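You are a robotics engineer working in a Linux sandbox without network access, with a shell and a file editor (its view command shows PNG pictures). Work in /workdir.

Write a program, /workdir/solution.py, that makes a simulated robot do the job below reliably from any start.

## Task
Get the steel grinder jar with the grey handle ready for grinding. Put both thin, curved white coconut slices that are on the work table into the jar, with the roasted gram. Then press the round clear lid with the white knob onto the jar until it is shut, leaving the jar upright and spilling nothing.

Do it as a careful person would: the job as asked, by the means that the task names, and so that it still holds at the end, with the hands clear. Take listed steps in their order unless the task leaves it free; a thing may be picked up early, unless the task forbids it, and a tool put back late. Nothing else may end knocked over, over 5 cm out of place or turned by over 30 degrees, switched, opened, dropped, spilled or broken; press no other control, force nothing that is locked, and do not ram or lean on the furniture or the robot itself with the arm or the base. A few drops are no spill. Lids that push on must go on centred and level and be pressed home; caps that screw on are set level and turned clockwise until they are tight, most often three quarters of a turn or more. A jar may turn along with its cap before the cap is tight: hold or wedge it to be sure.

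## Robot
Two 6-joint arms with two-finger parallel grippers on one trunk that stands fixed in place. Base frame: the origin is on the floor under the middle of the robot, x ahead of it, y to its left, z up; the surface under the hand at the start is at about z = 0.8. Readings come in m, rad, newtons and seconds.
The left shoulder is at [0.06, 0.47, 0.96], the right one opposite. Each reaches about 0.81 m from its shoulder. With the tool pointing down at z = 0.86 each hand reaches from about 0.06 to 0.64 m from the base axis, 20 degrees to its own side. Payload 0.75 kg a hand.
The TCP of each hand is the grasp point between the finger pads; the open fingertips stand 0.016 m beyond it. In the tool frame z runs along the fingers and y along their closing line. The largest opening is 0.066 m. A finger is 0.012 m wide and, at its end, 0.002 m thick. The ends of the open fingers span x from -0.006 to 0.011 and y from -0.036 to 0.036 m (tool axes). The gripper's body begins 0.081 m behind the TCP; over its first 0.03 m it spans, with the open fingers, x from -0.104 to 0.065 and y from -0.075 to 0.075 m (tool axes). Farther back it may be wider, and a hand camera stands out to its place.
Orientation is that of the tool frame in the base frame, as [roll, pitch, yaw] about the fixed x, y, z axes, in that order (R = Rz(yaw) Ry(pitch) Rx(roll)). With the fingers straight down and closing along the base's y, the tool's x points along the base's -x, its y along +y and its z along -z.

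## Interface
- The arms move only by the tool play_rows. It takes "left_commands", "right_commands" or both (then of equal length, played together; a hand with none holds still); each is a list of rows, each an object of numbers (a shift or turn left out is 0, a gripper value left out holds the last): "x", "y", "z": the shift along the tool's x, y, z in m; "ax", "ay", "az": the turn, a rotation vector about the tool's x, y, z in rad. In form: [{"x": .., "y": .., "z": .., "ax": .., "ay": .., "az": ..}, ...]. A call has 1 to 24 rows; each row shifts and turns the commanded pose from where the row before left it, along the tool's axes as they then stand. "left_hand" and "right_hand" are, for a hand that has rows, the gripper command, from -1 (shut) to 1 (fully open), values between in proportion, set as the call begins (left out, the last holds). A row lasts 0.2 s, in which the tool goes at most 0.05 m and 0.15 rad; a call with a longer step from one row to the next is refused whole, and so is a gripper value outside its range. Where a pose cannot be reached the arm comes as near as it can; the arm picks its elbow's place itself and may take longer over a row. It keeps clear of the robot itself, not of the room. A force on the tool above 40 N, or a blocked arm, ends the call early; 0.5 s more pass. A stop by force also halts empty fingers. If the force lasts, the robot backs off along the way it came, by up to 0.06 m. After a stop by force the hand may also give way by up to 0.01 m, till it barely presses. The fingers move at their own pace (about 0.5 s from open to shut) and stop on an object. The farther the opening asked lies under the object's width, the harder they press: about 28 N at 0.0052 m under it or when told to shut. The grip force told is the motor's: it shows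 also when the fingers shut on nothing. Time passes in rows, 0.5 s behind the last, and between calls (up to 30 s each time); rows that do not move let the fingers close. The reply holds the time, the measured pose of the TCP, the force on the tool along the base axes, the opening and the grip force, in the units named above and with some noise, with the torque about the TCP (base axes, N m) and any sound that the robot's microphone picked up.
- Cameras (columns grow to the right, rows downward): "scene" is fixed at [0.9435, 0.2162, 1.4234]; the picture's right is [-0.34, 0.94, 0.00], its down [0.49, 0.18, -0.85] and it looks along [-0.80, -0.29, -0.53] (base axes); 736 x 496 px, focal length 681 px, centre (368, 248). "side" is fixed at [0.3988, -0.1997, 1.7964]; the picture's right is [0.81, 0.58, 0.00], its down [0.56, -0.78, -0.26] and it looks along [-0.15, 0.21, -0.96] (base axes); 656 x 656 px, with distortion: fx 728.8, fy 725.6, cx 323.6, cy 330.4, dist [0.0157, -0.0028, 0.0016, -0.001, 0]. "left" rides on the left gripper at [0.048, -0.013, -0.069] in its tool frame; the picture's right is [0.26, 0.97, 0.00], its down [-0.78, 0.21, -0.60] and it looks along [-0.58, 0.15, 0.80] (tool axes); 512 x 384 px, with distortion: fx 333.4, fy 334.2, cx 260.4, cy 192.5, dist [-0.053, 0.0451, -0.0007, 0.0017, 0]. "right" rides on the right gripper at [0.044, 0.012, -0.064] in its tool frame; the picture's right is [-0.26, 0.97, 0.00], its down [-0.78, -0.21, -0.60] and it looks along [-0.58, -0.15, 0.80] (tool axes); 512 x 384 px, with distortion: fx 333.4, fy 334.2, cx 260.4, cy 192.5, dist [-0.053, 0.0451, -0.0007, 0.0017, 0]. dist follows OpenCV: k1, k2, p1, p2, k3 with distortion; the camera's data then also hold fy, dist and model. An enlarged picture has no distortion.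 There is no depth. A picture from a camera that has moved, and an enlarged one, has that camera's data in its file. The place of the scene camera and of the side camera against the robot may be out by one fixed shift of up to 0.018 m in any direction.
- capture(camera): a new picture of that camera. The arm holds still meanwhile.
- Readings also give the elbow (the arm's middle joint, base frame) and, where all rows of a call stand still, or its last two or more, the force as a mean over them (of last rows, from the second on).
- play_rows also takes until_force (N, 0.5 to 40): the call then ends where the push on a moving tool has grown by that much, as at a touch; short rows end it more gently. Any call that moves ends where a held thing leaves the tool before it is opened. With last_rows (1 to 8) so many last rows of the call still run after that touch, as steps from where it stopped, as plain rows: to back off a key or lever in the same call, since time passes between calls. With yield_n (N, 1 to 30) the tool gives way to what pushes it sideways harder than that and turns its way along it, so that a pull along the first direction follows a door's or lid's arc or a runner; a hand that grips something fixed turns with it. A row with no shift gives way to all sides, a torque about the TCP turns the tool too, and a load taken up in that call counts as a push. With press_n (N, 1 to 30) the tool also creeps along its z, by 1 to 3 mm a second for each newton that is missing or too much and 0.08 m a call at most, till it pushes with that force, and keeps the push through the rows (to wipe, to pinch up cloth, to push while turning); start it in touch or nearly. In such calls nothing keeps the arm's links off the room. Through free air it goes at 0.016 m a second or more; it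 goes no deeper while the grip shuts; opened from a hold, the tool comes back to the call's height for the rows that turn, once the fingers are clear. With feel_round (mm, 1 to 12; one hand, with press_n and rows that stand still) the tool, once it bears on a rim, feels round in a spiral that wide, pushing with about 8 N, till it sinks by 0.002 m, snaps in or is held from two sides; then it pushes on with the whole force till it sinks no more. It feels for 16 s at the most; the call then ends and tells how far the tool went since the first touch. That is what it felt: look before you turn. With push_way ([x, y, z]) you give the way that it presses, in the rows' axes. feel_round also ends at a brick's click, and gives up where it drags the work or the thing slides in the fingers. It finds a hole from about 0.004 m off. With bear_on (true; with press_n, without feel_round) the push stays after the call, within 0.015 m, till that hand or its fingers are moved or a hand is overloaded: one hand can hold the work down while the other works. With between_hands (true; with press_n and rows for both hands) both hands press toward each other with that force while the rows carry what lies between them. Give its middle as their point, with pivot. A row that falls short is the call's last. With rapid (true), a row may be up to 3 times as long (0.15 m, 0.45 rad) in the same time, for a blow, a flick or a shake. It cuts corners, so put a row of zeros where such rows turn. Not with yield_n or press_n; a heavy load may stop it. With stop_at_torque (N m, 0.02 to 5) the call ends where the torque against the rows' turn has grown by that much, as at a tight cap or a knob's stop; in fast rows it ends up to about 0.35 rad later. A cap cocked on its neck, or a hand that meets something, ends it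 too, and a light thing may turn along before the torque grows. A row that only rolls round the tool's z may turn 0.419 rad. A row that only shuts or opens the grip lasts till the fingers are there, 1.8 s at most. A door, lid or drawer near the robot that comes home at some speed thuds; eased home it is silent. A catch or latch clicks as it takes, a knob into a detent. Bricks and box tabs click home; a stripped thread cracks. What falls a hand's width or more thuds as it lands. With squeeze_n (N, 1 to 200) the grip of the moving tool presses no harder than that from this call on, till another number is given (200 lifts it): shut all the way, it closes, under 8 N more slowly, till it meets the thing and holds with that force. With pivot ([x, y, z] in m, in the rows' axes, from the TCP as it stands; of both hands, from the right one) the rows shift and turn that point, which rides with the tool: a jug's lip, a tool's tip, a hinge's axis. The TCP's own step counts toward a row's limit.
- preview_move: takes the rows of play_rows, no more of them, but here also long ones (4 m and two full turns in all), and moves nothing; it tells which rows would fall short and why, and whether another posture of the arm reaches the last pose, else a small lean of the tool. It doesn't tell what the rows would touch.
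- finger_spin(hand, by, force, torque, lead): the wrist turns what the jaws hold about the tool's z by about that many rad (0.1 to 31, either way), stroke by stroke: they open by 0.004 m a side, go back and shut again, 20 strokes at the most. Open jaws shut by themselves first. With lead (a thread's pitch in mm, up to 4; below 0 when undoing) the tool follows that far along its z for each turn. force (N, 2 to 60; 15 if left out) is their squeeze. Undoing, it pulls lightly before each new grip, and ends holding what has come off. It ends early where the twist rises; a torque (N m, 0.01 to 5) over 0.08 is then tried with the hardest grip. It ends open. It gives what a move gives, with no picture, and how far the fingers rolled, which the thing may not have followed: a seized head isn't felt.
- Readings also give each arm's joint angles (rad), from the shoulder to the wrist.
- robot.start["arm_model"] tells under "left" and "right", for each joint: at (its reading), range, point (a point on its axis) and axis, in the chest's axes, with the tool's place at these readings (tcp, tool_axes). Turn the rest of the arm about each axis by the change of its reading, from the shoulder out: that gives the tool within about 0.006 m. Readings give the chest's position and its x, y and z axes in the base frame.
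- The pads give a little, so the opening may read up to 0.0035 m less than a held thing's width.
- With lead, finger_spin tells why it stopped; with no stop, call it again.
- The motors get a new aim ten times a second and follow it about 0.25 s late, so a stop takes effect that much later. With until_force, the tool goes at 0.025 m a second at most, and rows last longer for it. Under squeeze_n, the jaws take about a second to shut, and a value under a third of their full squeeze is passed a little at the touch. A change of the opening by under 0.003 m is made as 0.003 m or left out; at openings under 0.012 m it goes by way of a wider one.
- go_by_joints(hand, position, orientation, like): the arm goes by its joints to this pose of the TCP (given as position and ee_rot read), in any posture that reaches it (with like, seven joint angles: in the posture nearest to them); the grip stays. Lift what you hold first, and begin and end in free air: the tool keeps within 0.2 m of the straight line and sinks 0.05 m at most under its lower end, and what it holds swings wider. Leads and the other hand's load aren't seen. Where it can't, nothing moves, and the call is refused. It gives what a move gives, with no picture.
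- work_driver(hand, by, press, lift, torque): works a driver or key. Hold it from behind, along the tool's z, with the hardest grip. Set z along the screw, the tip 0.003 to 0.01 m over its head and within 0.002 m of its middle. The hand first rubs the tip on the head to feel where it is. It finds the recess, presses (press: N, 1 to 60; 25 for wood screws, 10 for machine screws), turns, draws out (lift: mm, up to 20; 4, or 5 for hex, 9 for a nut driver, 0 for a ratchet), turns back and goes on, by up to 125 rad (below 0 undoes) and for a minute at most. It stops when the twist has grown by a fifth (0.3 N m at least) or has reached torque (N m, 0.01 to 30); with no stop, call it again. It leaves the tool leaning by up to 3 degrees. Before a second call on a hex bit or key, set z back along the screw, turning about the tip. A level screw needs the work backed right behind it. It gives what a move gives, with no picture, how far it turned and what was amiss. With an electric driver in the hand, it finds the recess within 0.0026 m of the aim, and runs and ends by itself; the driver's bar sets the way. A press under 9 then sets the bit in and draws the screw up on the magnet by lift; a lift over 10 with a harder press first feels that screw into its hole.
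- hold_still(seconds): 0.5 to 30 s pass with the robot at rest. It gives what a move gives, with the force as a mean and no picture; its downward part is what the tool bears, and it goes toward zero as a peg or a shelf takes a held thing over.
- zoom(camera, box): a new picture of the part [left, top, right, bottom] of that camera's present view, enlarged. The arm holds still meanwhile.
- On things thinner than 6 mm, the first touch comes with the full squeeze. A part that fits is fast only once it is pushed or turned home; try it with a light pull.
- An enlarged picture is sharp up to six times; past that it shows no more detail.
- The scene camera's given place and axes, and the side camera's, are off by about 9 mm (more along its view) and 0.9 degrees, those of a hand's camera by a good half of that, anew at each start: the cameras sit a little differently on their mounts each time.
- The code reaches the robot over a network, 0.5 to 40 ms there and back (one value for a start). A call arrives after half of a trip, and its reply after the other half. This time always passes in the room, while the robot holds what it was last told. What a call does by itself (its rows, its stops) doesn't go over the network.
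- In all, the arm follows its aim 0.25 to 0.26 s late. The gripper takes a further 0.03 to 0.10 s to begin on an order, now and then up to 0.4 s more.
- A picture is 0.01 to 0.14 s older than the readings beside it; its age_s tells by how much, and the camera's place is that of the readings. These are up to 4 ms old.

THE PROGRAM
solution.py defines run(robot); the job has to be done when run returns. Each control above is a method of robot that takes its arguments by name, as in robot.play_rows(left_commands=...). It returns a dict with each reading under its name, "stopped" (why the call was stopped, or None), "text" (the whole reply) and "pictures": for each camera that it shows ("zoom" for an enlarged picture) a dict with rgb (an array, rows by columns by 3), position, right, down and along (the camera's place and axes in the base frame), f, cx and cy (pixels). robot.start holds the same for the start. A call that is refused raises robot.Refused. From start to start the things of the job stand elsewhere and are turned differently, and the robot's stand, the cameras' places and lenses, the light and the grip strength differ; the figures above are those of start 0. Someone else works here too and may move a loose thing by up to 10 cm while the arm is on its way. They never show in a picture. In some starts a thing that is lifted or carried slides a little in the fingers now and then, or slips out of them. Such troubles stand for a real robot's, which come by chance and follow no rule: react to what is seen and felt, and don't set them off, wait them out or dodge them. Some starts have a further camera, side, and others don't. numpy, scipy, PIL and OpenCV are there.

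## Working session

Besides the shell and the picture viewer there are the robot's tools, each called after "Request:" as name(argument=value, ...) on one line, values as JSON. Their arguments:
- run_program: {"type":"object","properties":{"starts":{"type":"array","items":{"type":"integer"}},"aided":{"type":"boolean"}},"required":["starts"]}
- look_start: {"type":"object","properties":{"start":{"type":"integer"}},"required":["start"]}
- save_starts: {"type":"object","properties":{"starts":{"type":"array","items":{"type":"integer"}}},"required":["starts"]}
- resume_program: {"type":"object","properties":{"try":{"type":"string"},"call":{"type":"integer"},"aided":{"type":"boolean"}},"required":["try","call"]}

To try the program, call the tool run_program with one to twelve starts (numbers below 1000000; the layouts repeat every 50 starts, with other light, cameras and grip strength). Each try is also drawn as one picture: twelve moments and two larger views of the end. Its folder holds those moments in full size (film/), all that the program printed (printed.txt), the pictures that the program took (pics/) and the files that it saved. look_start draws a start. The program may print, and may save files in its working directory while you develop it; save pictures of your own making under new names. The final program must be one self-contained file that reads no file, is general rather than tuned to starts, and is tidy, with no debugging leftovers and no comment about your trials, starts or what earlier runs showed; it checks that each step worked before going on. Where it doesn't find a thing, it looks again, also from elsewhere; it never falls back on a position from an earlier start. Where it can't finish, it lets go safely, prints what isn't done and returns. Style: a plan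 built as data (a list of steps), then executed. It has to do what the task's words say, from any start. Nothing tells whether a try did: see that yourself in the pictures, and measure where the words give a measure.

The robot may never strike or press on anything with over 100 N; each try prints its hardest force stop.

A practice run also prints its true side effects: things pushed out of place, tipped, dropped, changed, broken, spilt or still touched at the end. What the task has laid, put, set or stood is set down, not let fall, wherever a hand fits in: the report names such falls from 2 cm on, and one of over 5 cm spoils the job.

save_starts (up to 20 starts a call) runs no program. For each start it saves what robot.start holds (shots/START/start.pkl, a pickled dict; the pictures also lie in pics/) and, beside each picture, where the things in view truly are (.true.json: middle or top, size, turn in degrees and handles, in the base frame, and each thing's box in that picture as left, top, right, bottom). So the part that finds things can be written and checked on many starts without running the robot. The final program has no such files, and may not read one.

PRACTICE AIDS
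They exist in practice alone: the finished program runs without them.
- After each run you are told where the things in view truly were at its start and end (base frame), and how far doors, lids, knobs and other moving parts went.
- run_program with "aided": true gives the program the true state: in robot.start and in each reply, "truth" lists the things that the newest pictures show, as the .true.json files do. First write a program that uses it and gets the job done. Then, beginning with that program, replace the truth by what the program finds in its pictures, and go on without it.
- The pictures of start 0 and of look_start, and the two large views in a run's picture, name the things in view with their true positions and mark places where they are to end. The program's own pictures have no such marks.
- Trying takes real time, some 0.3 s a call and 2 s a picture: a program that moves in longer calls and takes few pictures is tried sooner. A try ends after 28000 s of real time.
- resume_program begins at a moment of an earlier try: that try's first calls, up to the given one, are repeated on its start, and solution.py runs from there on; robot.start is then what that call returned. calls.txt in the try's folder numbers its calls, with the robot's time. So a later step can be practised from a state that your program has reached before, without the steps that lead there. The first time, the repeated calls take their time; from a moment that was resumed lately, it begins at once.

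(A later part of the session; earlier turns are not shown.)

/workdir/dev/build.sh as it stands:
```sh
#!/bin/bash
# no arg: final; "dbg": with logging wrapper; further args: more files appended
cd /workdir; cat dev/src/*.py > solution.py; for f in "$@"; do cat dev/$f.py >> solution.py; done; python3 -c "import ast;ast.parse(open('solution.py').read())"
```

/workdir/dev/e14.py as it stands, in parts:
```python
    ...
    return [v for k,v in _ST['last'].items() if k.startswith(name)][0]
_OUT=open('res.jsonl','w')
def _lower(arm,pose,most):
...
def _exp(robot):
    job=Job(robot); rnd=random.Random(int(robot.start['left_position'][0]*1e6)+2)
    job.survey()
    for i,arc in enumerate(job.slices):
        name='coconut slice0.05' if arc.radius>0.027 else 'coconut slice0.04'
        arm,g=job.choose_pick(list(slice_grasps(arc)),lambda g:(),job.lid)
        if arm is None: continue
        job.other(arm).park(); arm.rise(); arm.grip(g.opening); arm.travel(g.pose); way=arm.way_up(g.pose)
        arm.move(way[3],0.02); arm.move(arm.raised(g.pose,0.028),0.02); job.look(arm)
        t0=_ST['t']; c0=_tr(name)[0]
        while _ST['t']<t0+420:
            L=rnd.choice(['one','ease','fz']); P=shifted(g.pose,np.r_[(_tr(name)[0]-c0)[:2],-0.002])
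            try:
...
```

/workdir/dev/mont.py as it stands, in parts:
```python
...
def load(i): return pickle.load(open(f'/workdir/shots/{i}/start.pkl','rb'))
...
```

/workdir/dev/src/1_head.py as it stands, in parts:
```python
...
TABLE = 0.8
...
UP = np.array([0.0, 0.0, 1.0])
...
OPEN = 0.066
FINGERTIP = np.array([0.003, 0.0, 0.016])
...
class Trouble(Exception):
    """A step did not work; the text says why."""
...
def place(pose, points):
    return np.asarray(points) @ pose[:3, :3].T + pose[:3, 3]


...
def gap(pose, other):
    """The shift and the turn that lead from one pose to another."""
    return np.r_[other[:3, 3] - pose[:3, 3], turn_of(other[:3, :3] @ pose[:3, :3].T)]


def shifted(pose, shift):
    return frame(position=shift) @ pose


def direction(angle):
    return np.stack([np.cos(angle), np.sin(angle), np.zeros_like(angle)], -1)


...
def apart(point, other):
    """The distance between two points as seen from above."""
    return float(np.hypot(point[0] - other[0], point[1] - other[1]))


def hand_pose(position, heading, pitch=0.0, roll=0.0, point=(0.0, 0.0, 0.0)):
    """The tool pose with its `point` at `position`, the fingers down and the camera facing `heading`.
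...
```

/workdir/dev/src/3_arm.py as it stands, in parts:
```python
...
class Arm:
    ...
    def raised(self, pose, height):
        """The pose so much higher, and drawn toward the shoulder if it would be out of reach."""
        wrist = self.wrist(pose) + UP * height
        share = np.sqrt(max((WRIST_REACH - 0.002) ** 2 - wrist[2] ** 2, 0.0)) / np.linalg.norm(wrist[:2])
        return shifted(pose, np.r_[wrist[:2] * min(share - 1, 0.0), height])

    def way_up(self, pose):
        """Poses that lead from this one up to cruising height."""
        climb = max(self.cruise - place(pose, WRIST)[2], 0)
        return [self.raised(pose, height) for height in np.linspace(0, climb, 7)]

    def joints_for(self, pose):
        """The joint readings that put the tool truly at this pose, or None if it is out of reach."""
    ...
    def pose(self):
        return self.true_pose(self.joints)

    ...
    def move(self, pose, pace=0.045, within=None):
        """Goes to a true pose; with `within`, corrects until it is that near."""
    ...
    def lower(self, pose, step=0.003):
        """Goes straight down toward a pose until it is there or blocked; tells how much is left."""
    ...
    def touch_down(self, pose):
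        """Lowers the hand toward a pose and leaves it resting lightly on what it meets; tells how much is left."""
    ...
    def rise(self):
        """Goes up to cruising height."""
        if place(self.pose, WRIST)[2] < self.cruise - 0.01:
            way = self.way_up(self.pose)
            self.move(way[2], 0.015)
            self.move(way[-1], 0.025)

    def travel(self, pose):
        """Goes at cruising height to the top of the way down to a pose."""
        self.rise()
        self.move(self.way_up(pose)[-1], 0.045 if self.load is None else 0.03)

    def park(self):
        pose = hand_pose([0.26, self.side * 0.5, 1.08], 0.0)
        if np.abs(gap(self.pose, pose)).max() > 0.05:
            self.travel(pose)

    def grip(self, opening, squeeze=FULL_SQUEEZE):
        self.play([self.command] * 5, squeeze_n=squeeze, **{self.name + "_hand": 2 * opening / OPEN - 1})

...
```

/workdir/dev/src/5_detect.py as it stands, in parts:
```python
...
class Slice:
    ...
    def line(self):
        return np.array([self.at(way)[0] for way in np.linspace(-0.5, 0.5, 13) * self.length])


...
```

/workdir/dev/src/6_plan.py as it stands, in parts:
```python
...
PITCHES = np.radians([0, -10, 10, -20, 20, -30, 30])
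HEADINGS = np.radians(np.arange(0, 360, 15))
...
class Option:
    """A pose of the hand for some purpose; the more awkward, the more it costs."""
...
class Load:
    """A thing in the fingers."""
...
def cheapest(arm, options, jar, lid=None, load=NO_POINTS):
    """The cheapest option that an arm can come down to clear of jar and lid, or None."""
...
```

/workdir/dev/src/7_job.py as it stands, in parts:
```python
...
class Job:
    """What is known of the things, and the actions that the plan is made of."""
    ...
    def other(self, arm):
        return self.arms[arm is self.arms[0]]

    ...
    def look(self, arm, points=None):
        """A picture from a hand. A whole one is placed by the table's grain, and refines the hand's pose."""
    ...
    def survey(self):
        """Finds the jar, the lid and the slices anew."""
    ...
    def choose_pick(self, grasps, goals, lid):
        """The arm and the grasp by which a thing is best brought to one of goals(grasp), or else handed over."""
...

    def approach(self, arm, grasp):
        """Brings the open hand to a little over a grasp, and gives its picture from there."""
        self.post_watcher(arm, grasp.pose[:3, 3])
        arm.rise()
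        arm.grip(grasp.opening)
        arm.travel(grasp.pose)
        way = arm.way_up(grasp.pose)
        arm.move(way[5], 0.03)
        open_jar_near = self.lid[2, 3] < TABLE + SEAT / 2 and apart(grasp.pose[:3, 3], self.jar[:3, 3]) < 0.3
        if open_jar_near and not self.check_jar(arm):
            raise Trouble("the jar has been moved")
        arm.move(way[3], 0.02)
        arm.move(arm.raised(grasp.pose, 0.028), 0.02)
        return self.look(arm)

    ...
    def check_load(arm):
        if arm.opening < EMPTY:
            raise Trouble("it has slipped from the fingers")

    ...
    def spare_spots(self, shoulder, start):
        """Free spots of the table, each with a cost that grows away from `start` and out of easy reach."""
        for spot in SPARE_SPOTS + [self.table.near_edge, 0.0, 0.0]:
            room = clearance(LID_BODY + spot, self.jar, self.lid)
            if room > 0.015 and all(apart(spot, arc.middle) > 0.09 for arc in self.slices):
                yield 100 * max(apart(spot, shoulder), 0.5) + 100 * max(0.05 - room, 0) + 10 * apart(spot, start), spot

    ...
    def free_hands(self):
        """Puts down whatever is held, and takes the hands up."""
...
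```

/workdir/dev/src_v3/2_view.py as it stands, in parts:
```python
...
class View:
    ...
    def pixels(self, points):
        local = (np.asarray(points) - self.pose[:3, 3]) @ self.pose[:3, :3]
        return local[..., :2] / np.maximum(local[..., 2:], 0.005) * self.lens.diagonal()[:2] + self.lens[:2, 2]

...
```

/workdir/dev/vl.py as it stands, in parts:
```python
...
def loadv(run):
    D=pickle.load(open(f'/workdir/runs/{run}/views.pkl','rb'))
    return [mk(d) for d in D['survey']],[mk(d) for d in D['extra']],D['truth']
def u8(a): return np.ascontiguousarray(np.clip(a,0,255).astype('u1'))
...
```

```bash
cd /workdir; cat dev/vl.py; python3 -c "
import json
for i in (0,2,25):
    for t in json.load(open(f'shots/{i}/pics/000_scene.true.json')) if False else []: pass
"; ls shots/0 shots/0/pics; python3 - <<'E'
import json,glob
f=glob.glob('/workdir/shots/2/pics/*scene*.true.json')[0]
d=json.load(open(f))
print(json.dumps([t for t in (d if isinstance(d,list) else d['things']) if 'coco' in t['name']])[:1500])
E
grep -h "held lid" runs/037_start2/log.txt runs/037_start25/log.txt runs/037_start5/log.txt | cut -c1-160
```

```text
import sys,glob,pickle; sys.path.insert(0,'/workdir/dev')
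src=''.join(open(f).read() for f in sorted(glob.glob('/workdir/dev/src/*.py')))
exec(compile(src,'src','exec'))
from mont import grid as mgrid, save, truth
np.set_printoptions(linewidth=200,suppress=True,precision=4)
def mk(d):
    v=View.__new__(View); v.__dict__.update(d); v.rgb=v.rgb.astype('f4'); return v
def loadv(run):
    D=pickle.load(open(f'/workdir/runs/{run}/views.pkl','rb'))
    return [mk(d) for d in D['survey']],[mk(d) for d in D['extra']],D['truth']
def u8(a): return np.ascontiguousarray(np.clip(a,0,255).astype('u1'))
def draw(im,v,pts,col=(255,0,0),sc=1):
    for u in v.pixels(pts):
        if abs(u).max()<5000: cv2.circle(im,tuple(np.round((u+0.5)*sc-0.5).astype(int).tolist()),0,col,-1)
def circ(c,r,z,n=120): return direction(np.linspace(0,2*np.pi,n,endpoint=False))*r+[c[0],c[1],z]
shots/0:
pics
start.pkl

shots/0/pics:
000_left.json
000_left.png
000_left.true.json
000_right.json
000_right.png
000_right.true.json
000_scene.json
000_scene.png
000_scene.true.json
000_side.json
000_side.png
000_side.true.json
[{"name": "coconut slice", "centre": [0.428, -0.155, 0.803], "size": [0.052, 0.018, 0.01], "yaw": -58.0, "tilt": 34, "foot_top_z": [0.793, 0.812], "box": [213, 440, 253, 469]}, {"name": "coconut slice", "centre": [0.305, -0.11, 0.803], "size": [0.043, 0.024, 0.005], "yaw": -114.0, "tilt": 8, "foot_top_z": [0.797, 0.808], "box": [277, 363, 300, 385]}]
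 550.2 #263 held lid [ -0.2   0.1 138.8] [-0.16 -0.18] in hand [-5.8 -0.1 45.1] [9.89 0.44]
 552.3 #266 held lid [ -2.2  -1.3 115.7] [ 0.12 -0.23] in hand [-5.7  0.1 45.1] [10.09  0.92]
 555.7 #271 held lid [  0.6   1.5 113.9] [-0.11  0.2 ] in hand [-5.6  0.  45.2] [10.08  0.61]
 562.5 #278 held lid [-3.  -0.9 99.3] [-0.29 -0.17] in hand [-5.8 -0.  45.1] [9.72 0.44]
1129.9 #539 held lid [  1.2  -1.6 139.5] [-0.32  0.06] in hand [ 2.4  0.4 45.1] [0.01 0.25]
1134.6 #544 held lid [  1.4   0.7 120.4] [0.09 0.03] in hand [ 2.4  0.4 45.1] [0.08 0.34]
1136.7 #547 held lid [  1.4  -1.1 110.7] [-0.45  0.15] in hand [ 2.3  0.4 45. ] [-0.06  0.43]
1144.4 #556 held lid [ 1.3 -0.3 99.2] [-0.67 -0.64] in hand [ 3.3  0.3 44.9] [-1.29  0.61]
 816.2 #398 held lid [  4.2  -2.3 139.8] [-1.    0.31] in hand [ 1.1  1.  45. ] [-0.35 -0.45]
 818.5 #401 held lid [ -1.3   0.1 120.6] [ 0.05 -0.04] in hand [ 1.2  0.9 44.9] [-0.39 -0.7 ]
 820.0 #404 held lid [ -1.9  -0.5 110.7] [ 0.11 -0.11] in hand [ 1.2  1.1 44.9] [-0.34 -0.34]
 823.5 #409 held lid [-1.1  0.6 99.6] [0.02 0.16] in hand [ 1.2  1.  44.9] [-0.36 -0.4 ]
```

```bash
cd /workdir; python3 dev/lost.py 037; cat dev/src/2_view.py
```

```text
037_14 #64 k4 z815 w8.8 g10 z824 w8.8 g9 z830 w8.8 g10 | at [ 285. -216.  846.] row 3 w0.0 g9.2 lands [ 303. -247.  801.]
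037_14 #180 k5 z817 w8.0 g12 z831 w8.0 g12 z873 w8.0 g12 | at [ 460. -197.  964.] row 7 w0.0 g17.8 lands [ 527. -186.  803.]
037_17 #64 k5 z818 w5.4 g9 z818 w5.4 g9 | at [453. -54. 817.] row 5 w0.0 g21.7 lands [472. -43. 803.]
037_25 #71 k5 z821 w9.9 g7 z827 w9.9 g6 z870 w9.9 g6 | at [ 474. -113.  961.] row 7 w0.3 g0.0 lands [ 566. -142.  803.]
037_25 #144 k4 z818 w5.8 g7 z819 w4.8 g6 z820 w4.5 g6 | at [248. -31. 821.] row 4 w0.0 g26.3 lands [255. -31. 802.]
037_25 #214 k4 z816 w6.1 g8 | at [246. -39. 822.] row 5 w0.0 g25.2 lands [246.  -4. 802.]
037_25 #409 k5 z816 w6.1 g8 | at [ 456. -182.  819.] row 5 w0.0 g20.9 lands [ 465. -180.  803.]
037_27 #77 k4 z832 w7.0 g9 z874 w7.0 g9 z964 w7.0 g8 | at [ 336. -171.  970.] row 7 w0.0 g16.8 lands [ 111. -112.   47.]
037_5 #67 k4 z830 w9.0 g7 z874 w9.0 g7 z963 w8.8 g7 | at [402. -42. 983.] row 10 w0.0 g0.9 lands [394. -75. 801.]
037_5 #188 k5 z816 w7.0 g8 | at [485. -78. 825.] row 5 w0.0 g7.7 lands [497. -70. 803.]
# ---------------------------------------------------------------------------------- pictures

@dataclass
class Grid:
    """A level raster over the table; its columns run along x and its rows along y."""
    box: tuple
    step: float

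    @classmethod
    def around(cls, centre, half, step):
        return cls((centre[0] - half, centre[1] - half, centre[0] + half, centre[1] + half), step)

    @property
    def size(self):
        return tuple(round((self.box[i + 2] - self.box[i]) / self.step) + 1 for i in (0, 1))

    def xy(self, cells):
        return np.asarray(cells, float) * self.step + self.box[:2]

    def points(self):
        return self.xy(np.stack(np.meshgrid(*map(np.arange, self.size)), -1))


class View:
    """A hand camera's picture without distortion, and the camera's pose."""

    def __init__(self, picture, opening):
        self.lens = np.array([[picture["f"], 0, picture["cx"]],
                              [0, picture.get("fy", picture["f"]), picture["cy"]], [0, 0, 1.0]])
        height, width = picture["rgb"].shape[:2]
        bend = np.array(picture.get("dist", np.zeros(5)), float)
        maps = cv2.initUndistortRectifyMap(self.lens, bend, None, self.lens, (width, height), cv2.CV_32F)
        self.rgb = cv2.remap(picture["rgb"], *maps, cv2.INTER_CUBIC, borderMode=cv2.BORDER_REPLICATE)
        self.rgb = self.rgb.astype(np.float32)
        self.clear = np.zeros((height, width), np.uint8)
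        self.clear[2:-2, 2:-2] = 1
        axes = np.array([picture["right"], picture["down"], picture["along"]]).T
        self.pose = frame(turn(turn_of(axes)), picture["position"])
        self.opening = opening
        self.joints = None
        self.hand = None

    def pixels(self, points):
        local = (np.asarray(points) - self.pose[:3, 3]) @ self.pose[:3, :3]
        return local[..., :2] / np.maximum(local[..., 2:], 0.005) * self.lens.diagonal()[:2] + self.lens[:2, 2]

    def rays(self, pixels):
        """The rays through these pixels, in the camera's axes."""
        return np.c_[(pixels - self.lens[:2, 2]) / self.lens.diagonal()[:2], np.ones(len(pixels))]

    def without(self, points, margin=0.012):
        """The mask of clear pixels, less the outline of a convex body and a margin (rad) round it."""
        hull = cv2.convexHull(self.pixels(points).round().astype(np.int32))
        mask = cv2.fillConvexPoly(self.clear.copy(), hull, 0)
        return cv2.polylines(mask, [hull], True, 0, 2 * round(margin * self.lens[0, 0]) + 1)

    def mask_fingers(self):
        for side in (-1, 1):
            self.clear = self.without(place(self.hand, finger_corners(side, self.opening)))

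    def from_above(self, grid, height, clear=None, slant=1.1):
        """The picture as it falls on a level plane, and where that is seen at under `slant` from above."""
        corner = np.r_[grid.box[:2], height] - self.pose[:3, 3]
        warp = self.lens @ self.pose[:3, :3].T @ np.c_[np.eye(3)[:, :2] * grid.step, corner]
        blur = 0.4 * grid.step * self.lens[0, 0] / (self.pose[2, 3] - height)
        rgb = cv2.GaussianBlur(self.rgb, (0, 0), blur) if blur > 0.6 else self.rgb
        rgb = cv2.warpPerspective(rgb, warp, grid.size, flags=cv2.INTER_LINEAR | cv2.WARP_INVERSE_MAP)
        seen = cv2.warpPerspective(self.clear if clear is None else clear, warp, grid.size,
                                   flags=cv2.INTER_NEAREST | cv2.WARP_INVERSE_MAP)
        offset = np.linalg.norm(grid.points() - self.pose[:2, 3], axis=-1)
        return rgb, (seen > 0) & (offset < np.tan(slant) * (self.pose[2, 3] - height))


def masked_blur(image, seen, sigma):
    weight = seen.astype(np.float32)
    return (cv2.GaussianBlur(image * weight, (0, 0), sigma)
            / np.maximum(cv2.GaussianBlur(weight, (0, 0), sigma), 1e-3))
```

```bash
cd /workdir; cat > /tmp/v1.py <<'E'
exec(open('/workdir/dev/vl.py').read())
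import re
ims=[]
for run in ('037_start2','037_start25','037_start5','037_start15','036_start9','036_start20'):
    _,V,T=loadv(run)
    L=open(f'runs/{run}/log.txt').read().split('\n')
    n=0
    for i,l in enumerate(L):
        if ' shows True' in l and n<2:
            k=[int(re.search(r'look (\d+)',x).group(1)) for x in L[:i] if ' look ' in x][-1]
            v=V[k]; tip=place(v.hand,FINGERTIP)-UP*0.026
            u=v.pixels(tip[None])[0].astype(int)
            im=cv2.getRectSubPix(u8(v.rgb),(220,160),(float(u[0]),float(u[1])))
            ims.append(cv2.resize(im,None,fx=1.6,fy=1.6,interpolation=cv2.INTER_CUBIC)); n+=1
rows=[np.hstack(ims[i:i+4]) for i in range(0,12,4)]
cv2.imwrite('/tmp/v1.png',np.vstack(rows)[...,::-1])
E
python3 /tmp/v1.py
```

```text
(no output)
```

View /tmp/v1.png

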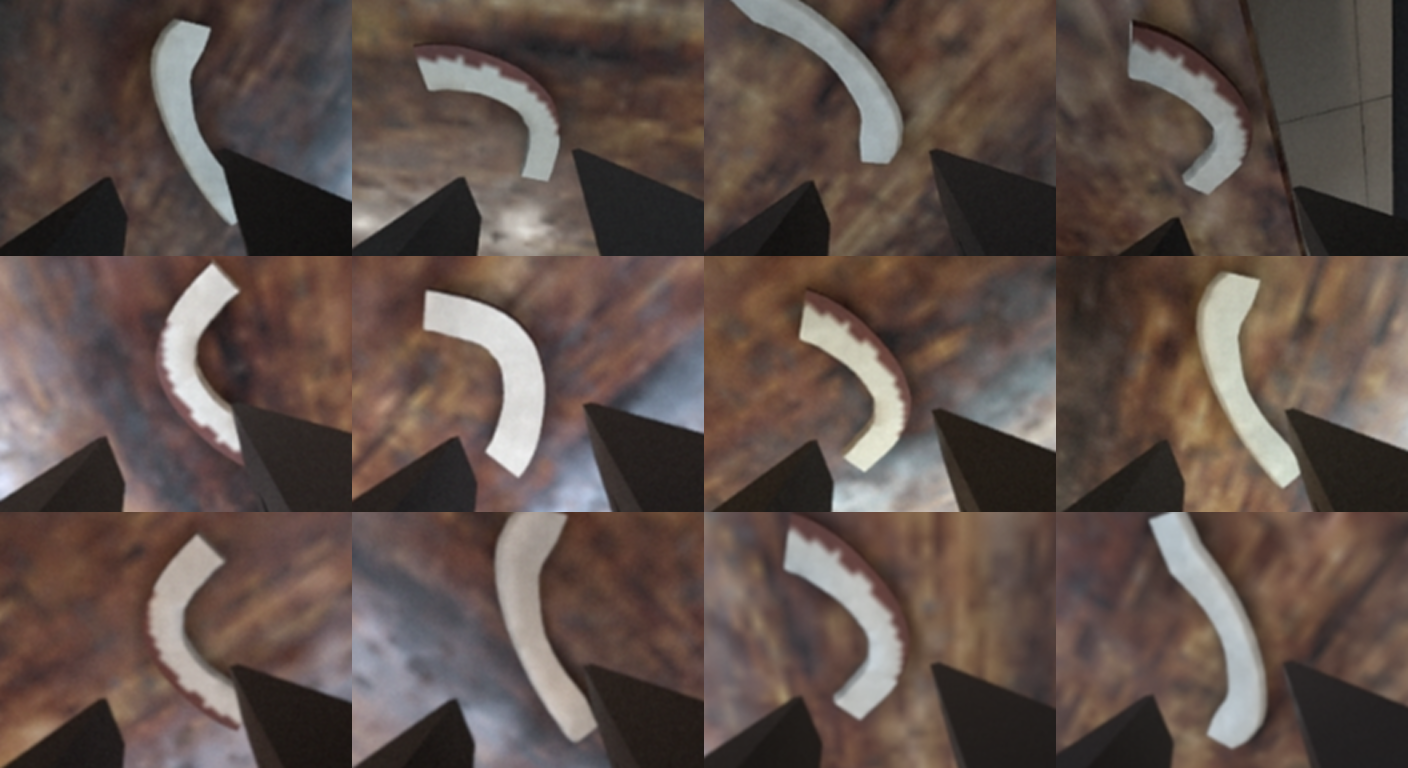

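```bash
cd /workdir; cat > dev/e15.py <<'E'

import random, json
def _tr(name):
    return [v for k,v in _ST['last'].items() if k.startswith(name)][0]
_OUT=open('res.jsonl','w')
def _e2e(arc,inset,pitches=(0.0,)):
    chord=(arc.line[0]+arc.line[-1])/2+inset*direction(arc.facing)
    for flip,pitch in product((0.0,np.pi),pitches):
        corner=FINGERTIP+[0.003*np.sign(pitch),0,0]
        yield Option(0,hand_pose(chord+UP*0.002*abs(np.sin(pitch)),arc.facing+flip,pitch,point=corner),pitch,OPEN)
def _exp(robot):
    job=Job(robot); rnd=random.Random(int(robot.start['left_position'][0]*1e6))
    while _ST['t']<800:
        try: job.free_hands(); job.survey()
        except Trouble as e: print('survey',e); continue
        arcs=job.slices; job.slices=[]
        if not arcs: break
        for i in range(len(arcs)):
          for rep in range(4):
            arc=arcs[i]; job.slices=[a for j,a in enumerate(arcs) if j!=i]
            name='coconut slice0.05' if arc.radius>0.027 else 'coconut slice0.04'
            inset=rnd.choice([0.001,0.003]); sq=rnd.choice([7.5,7.5,10])
            for ps in ([0],[-10,10],[-20,20],[-30,30]):
                arm,g=job.choose_pick(list(_e2e(arc,inset,[p for p in PITCHES if round(np.degrees(p)) in ps])),lambda g:(),job.lid)
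                if arm: break
            if arm is None: break
            R=dict(n=_ST['n'],kind=name[-1],sq=sq,inset=inset,pitch=round(np.degrees(g.pitch)),tilt0=_tr(name)[1],span=apart(arc.line[0],arc.line[-1]),stage='approach')
            try:
                job.other(arm).park(); arm.rise(); arm.grip(g.opening); arm.travel(g.pose); way=arm.way_up(g.pose)
                arm.move(way[3],0.02); arm.move(arm.raised(g.pose,0.028),0.02); job.look(arm)
                R['left']=arm.touch_down(shifted(g.pose,-UP*0.002)); z=arm.pose[2,3]; R['fz']=arm.force[2]; R['stage']='shut'
                R['off']=gap(g.pose,arm.pose).tolist()
                arm.grip(0.0,sq); R['ws']=[(arm.opening,arm.squeeze)]
                R['up']=arm.pose[2,3]-z
                if not 0.03<arm.opening<0.06: raise Trouble('width')
                R['stage']='lift'; start=arm.pose.copy()
                to_tool=np.linalg.inv(arm.pose); arm.load=Load(g.pitch,place(to_tool,np.r_[place(arm.pose,FINGERTIP)[:2],place(arm.pose,FINGERTIP)[2]-0.003]),place(to_tool,arc.line+UP*0.003))
                arm.move(arm.raised(arm.pose,0.014),0.012,within=0.004); job.check_load(arm)
                R['ws'].append((arm.opening,arm.squeeze)); R['stage']='rise'
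                arm.rise(); job.check_load(arm); R['stage']='carry'; here=arm.pose.copy(); R['dist']=0.15; job.look(arm)
                R['lifted']=(_tr(name)[0].tolist(),_tr(name)[1])
                for far in (np.r_[0.34,arm.side*0.42],here[:2,3]):
                    Q=here.copy(); Q[:2,3]=far
                    if arm.joints_for(Q) is None: Q=here
                    a=arm.pose[:3,3].copy()
                    try: arm.move(Q,0.03)
                    finally: R['dist']+=apart(a,arm.pose[:3,3])
                    job.check_load(arm)
                job.look(arm); R['ws'].append((arm.opening,arm.squeeze)); R['end']=_tr(name)[1]; R['stage']='set'
                spots=[s for c,s in job.spare_spots(arm.shoulder,start[:3,3]) if apart(s,arm.shoulder)<0.52 and apart(s,job.jar[:3,3])>0.15 and s[0]>job.table.near_edge+0.09 and apart(s,arm.shoulder)>0.33]
                opts=[Option(rnd.random()*5,hand_pose(s,h,g.pitch,point=arm.load.foot)) for s in rnd.sample(spots,min(10,len(spots))) for h in HEADINGS]
                spot=cheapest(arm,opts,job.jar,job.lid,arm.load.points)
                P=spot.pose if spot else start
                arm.travel(P); arm.move(arm.raised(P,0.025),0.02); job.look(arm); job.check_load(arm); R['ws'].append((arm.opening,arm.squeeze))
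                arm.lower(shifted(P,UP*0.003)); T=arm.pose@to_tool
                arm.grip(OPEN); arm.load=None; arm.rise(); job.look(arm)
                arcs[i]=replace(arc,centre=place(T,np.r_[arc.centre,TABLE])[:2],facing=arc.facing+np.arctan2(T[1,0],T[0,0]))
                R['stage']='ok'; R['after']=(_tr(name)[0].tolist(),_tr(name)[1])
            except Trouble as e:
                R['err']=str(e)[-90:]; R['w']=arm.opening; R['g']=arm.squeeze; R['at']=arm.pose[:3,3].tolist(); arm.load=None; arm.grip(OPEN); arm.rise(); job.look(arm); R['lands']=_tr(name)[0].tolist()
            print(json.dumps(R),file=_OUT,flush=True)
            if 'err' in R or _ST['t']>900: break
_run=_exp
_KEEP=False
E
dev/build.sh dbg e15
```

```text
(no output)
```

Request:
run_program(starts=[2,25,27,5,14,9], aided=true)

```text
start 2: the program ran to its end; ended at 956 s after 519 calls; force stops 0; side effects: none; picture: runs/038_start2/film.png
truly, at the start (base frame, m): coconut slice middle [0.428, -0.155, 0.803], turned -58.0 degrees; grinder jar middle [0.387, 0.001, 0.856], turned 178.0 degrees; coconut slice middle [0.305, -0.11, 0.803], turned -114.0 degrees; lid latch middle [0.46, -0.002, 0.904], slid to 0.0 (shut 0.0, open 0.009); jar spindle middle [0.364, 0.002, 0.831], turned to -0.0 degrees (shut 0.0, open 360.0); grinder jar lid middle [0.39, 0.15, 0.823], turned -90.0 degrees
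truly, at the end (base frame, m): coconut slice middle [0.358, -0.266, 0.803], turned 17.0 degrees; grinder jar middle [0.387, 0.001, 0.856], turned 178.0 degrees; coconut slice middle [0.376, -0.16, 0.803], turned 21.0 degrees; lid latch middle [0.46, -0.002, 0.904], slid to 0.0 (shut 0.0, open 0.009); jar spindle middle [0.364, 0.002, 0.831], turned to -0.0 degrees (shut 0.0, open 360.0); tablespoon middle [0.621, -0.195, 0.809], turned -101.0 degrees; grinder jar lid middle [0.39, 0.15, 0.823], turned -90.0 degrees; steel bowl middle [0.565, 0.5, 0.828], turned -90.0 degrees; small steel plate middle [0.575, -0.5, 0.809], turned -90.0 degrees; dough ball middle [0.614, -0.501, 0.817]
truly, parts that move: lid latch slides from 0 (shut) to 9 (open) mm: 0 at the start, 0 to 0 on the way, 0 at the end; jar spindle turns from 0 (shut) to 360 (open) degrees: -0 at the start, -0 to -0 on the way, -0 at the end; kitchen scale tare button slides from 0 (shut) to 2 (open) mm: -0 at the start, -0 to -0 on the way, -0 at the end

start 25: the program ran to its end; ended at 975 s after 472 calls; force stops 0; side effects: coconut was dropped, not set down; coconut slice was let fall 13 cm into its place; picture: runs/038_start25/film.png
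truly, at the start (base frame, m): coconut slice middle [0.523, -0.091, 0.803], turned -23.0 degrees; grinder jar middle [0.362, 0.084, 0.856], turned 16.0 degrees; coconut slice middle [0.228, 0.011, 0.803], turned 110.0 degrees; lid latch middle [0.292, 0.064, 0.904], slid to 0.0 (shut 0.0, open 0.009); grinder jar lid middle [0.39, 0.25, 0.823], turned -90.0 degrees; jar spindle middle [0.384, 0.091, 0.831], turned to -0.0 degrees (shut 0.0, open 360.0); tablespoon middle [0.621, -0.095, 0.809], turned -101.0 degrees
truly, at the end (base frame, m): coconut slice middle [0.399, -0.229, 0.803], turned -80.0 degrees; grinder jar middle [0.362, 0.084, 0.856], turned 16.0 degrees; coconut slice middle [0.224, 0.013, 0.803], turned 132.0 degrees; lid latch middle [0.292, 0.064, 0.904], slid to 0.0 (shut 0.0, open 0.009); jar spindle middle [0.384, 0.091, 0.831], turned to -0.0 degrees (shut 0.0, open 360.0); grinder jar lid middle [0.39, 0.25, 0.823], turned -90.0 degrees; dough ball middle [0.549, -0.436, 0.816]; dough ball middle [0.555, -0.36, 0.816]; small steel plate middle [0.575, -0.4, 0.809], turned -90.0 degrees
truly, parts that move: lid latch slides from 0 (shut) to 9 (open) mm: 0 at the start, 0 to 0 on the way, 0 at the end; jar spindle turns from 0 (shut) to 360 (open) degrees: -0 at the start, -0 to -0 on the way, -0 at the end; kitchen scale tare button slides from 0 (shut) to 2 (open) mm: -0 at the start, -0 to -0 on the way, -0 at the end

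start 27: the program ran to its end; ended at 1009 s after 526 calls; force stops 0; side effects: coconut was dropped, not set down; coconut was dropped, not set down; coconut slice was let fall 13 cm into its place; coconut slice was let fall 13 cm into its place; picture: runs/038_start27/film.png
truly, at the start (base frame, m): coconut slice middle [0.411, -0.23, 0.803], turned 103.0 degrees; grinder jar middle [0.456, -0.031, 0.856], turned 92.0 degrees; coconut slice middle [0.286, -0.255, 0.803], turned 178.0 degrees; lid latch middle [0.458, -0.104, 0.904], slid to 0.0 (shut 0.0, open 0.009); grinder jar lid middle [0.39, 0.15, 0.823], turned -90.0 degrees; jar spindle middle [0.455, -0.008, 0.831], turned to -0.0 degrees (shut 0.0, open 360.0)
truly, at the end (base frame, m): coconut slice middle [0.461, -0.236, 0.803], turned 34.0 degrees; grinder jar middle [0.456, -0.031, 0.856], turned 92.0 degrees; coconut slice middle [0.432, -0.272, 0.803], turned 9.0 degrees; lid latch middle [0.458, -0.104, 0.904], slid to 0.0 (shut 0.0, open 0.009); jar spindle middle [0.455, -0.008, 0.831], turned to -0.0 degrees (shut 0.0, open 360.0); tablespoon middle [0.621, -0.195, 0.809], turned -101.0 degrees; dough ball middle [0.555, -0.46, 0.816]; kitchen scale tare button middle [0.517, 0.655, 0.819], slid to -0.0 (shut 0.0, open 0.002); steel bowl middle [0.565, 0.5, 0.828], turned -90.0 degrees; small steel plate middle [0.575, -0.5, 0.809], turned -90.0 degrees; dough ball middle [0.549, -0.536, 0.816]; grinder jar lid middle [0.39, 0.15, 0.823], turned -90.0 degrees; measuring cup middle [0.7, -0.37, 0.817], turned -98.0 degrees; dough ball middle [0.614, -0.501, 0.817]
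truly, parts that move: lid latch slides from 0 (shut) to 9 (open) mm: 0 at the start, 0 to 0 on the way, 0 at the end; jar spindle turns from 0 (shut) to 360 (open) degrees: -0 at the start, -0 to -0 on the way, -0 at the end; kitchen scale tare button slides from 0 (shut) to 2 (open) mm: -0 at the start, -0 to -0 on the way, -0 at the end; pulse button slides from 0 (shut) to 4 (open) mm: -0 at the start, -0 to -0 on the way, -0 at the end; speed dial turns from 0 (shut) to 135 (open) degrees: 0 at the start, 0 to 0 on the way, 0 at the end; drive coupler turns from 0 (shut) to 360 (open) degrees: -0 at the start, -0 to -0 on the way, -0 at the end

start 5: the program ran to its end; ended at 801 s after 417 calls; force stops 0; side effects: coconut was dropped, not set down; coconut was dropped, not set down; coconut slice was let fall 12 cm into its place; coconut slice was let fall 15 cm into its place; picture: runs/038_start5/film.png
truly, at the start (base frame, m): coconut slice middle [0.478, -0.08, 0.803], turned 108.0 degrees; grinder jar middle [0.383, 0.1, 0.856], turned 180.0 degrees; coconut slice middle [0.42, -0.163, 0.803], turned -75.0 degrees; lid latch middle [0.456, 0.1, 0.904], slid to 0.0 (shut 0.0, open 0.009); jar spindle middle [0.36, 0.1, 0.831], turned to -0.0 degrees (shut 0.0, open 360.0); grinder jar lid middle [0.44, 0.25, 0.823], turned -90.0 degrees
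truly, at the end (base frame, m): coconut slice middle [0.357, -0.346, 0.803], turned -162.0 degrees; grinder jar middle [0.383, 0.1, 0.856], turned 180.0 degrees; coconut slice middle [0.342, -0.438, 0.801], turned 176.0 degrees; dough ball middle [0.599, -0.436, 0.816]; dough ball middle [0.605, -0.36, 0.816]; small steel plate middle [0.625, -0.4, 0.809], turned -90.0 degrees; dough ball middle [0.664, -0.401, 0.817]; grinder jar lid middle [0.44, 0.25, 0.823], turned -90.0 degrees
truly, parts that move: lid latch slides from 0 (shut) to 9 (open) mm: 0 at the start, 0 to 0 on the way, 0 at the end; jar spindle turns from 0 (shut) to 360 (open) degrees: -0 at the start, -0 to -0 on the way, -0 at the end

start 14: the program ran to its end; ended at 831 s after 395 calls; force stops 0; side effects: coconut was dropped, not set down; coconut was dropped, not set down; coconut slice was let fall 13 cm into its place; coconut slice was let fall 15 cm into its place; picture: runs/038_start14/film.png
truly, at the start (base frame, m): coconut slice middle [0.465, -0.186, 0.803], turned 36.0 degrees; grinder jar middle [0.444, -0.036, 0.856], turned 128.0 degrees; coconut slice middle [0.287, -0.211, 0.803], turned -123.0 degrees; lid latch middle [0.489, -0.094, 0.904], slid to 0.0 (shut 0.0, open 0.009); jar spindle middle [0.43, -0.018, 0.831], turned to -0.0 degrees (shut 0.0, open 360.0); grinder jar lid middle [0.39, 0.2, 0.823], turned -90.0 degrees
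truly, at the end (base frame, m): coconut slice middle [0.488, -0.437, 0.803], turned 77.0 degrees; grinder jar middle [0.444, -0.036, 0.856], turned 128.0 degrees; coconut slice middle [0.295, -0.268, 0.803], turned -76.0 degrees; dough ball middle [0.555, -0.41, 0.816]; dough ball middle [0.549, -0.486, 0.816]; small steel plate middle [0.575, -0.45, 0.809], turned -90.0 degrees; lid latch middle [0.489, -0.094, 0.904], slid to 0.0 (shut 0.0, open 0.009); steel bowl middle [0.565, 0.55, 0.828], turned -90.0 degrees; measuring cup middle [0.7, -0.32, 0.817], turned -98.0 degrees; tablespoon middle [0.621, -0.145, 0.809], turned -101.0 degrees; jar spindle middle [0.43, -0.018, 0.831], turned to -0.0 degrees (shut 0.0, open 360.0); grinder jar lid middle [0.39, 0.2, 0.823], turned -90.0 degrees
truly, parts that move: lid latch slides from 0 (shut) to 9 (open) mm: 0 at the start, 0 to 0 on the way, 0 at the end; jar spindle turns from 0 (shut) to 360 (open) degrees: -0 at the start, -0 to -0 on the way, -0 at the end

start 9: the program ran to its end; ended at 879 s after 468 calls; force stops 0; side effects: coconut was dropped, not set down; coconut slice was let fall 14 cm into its place; picture: runs/038_start9/film.png
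truly, at the start (base frame, m): coconut slice middle [0.488, -0.102, 0.803], turned 47.0 degrees; grinder jar middle [0.401, 0.091, 0.856], turned 177.0 degrees; coconut slice middle [0.378, -0.19, 0.803], turned 178.0 degrees; lid latch middle [0.474, 0.086, 0.904], slid to 0.0 (shut 0.0, open 0.009); jar spindle middle [0.378, 0.092, 0.831], turned to -0.0 degrees (shut 0.0, open 360.0); grinder jar lid middle [0.44, 0.25, 0.823], turned -90.0 degrees
truly, at the end (base frame, m): coconut slice middle [0.548, -0.208, 0.803], turned 149.0 degrees; grinder jar middle [0.401, 0.091, 0.856], turned 177.0 degrees; coconut slice middle [0.343, -0.362, 0.803], turned 25.0 degrees; dough ball middle [0.605, -0.36, 0.816]; small steel plate middle [0.625, -0.4, 0.809], turned -90.0 degrees; tablespoon middle [0.671, -0.095, 0.809], turned -101.0 degrees; measuring cup middle [0.75, -0.27, 0.817], turned -98.0 degrees; lid latch middle [0.474, 0.086, 0.904], slid to 0.0 (shut 0.0, open 0.009); grinder jar lid middle [0.44, 0.25, 0.823], turned -90.0 degrees; jar spindle middle [0.378, 0.092, 0.831], turned to -0.0 degrees (shut 0.0, open 360.0)
truly, parts that move: lid latch slides from 0 (shut) to 9 (open) mm: 0 at the start, 0 to 0 on the way, 0 at the end; jar spindle turns from 0 (shut) to 360 (open) degrees: -0 at the start, -0 to -0 on the way, -0 at the end
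```

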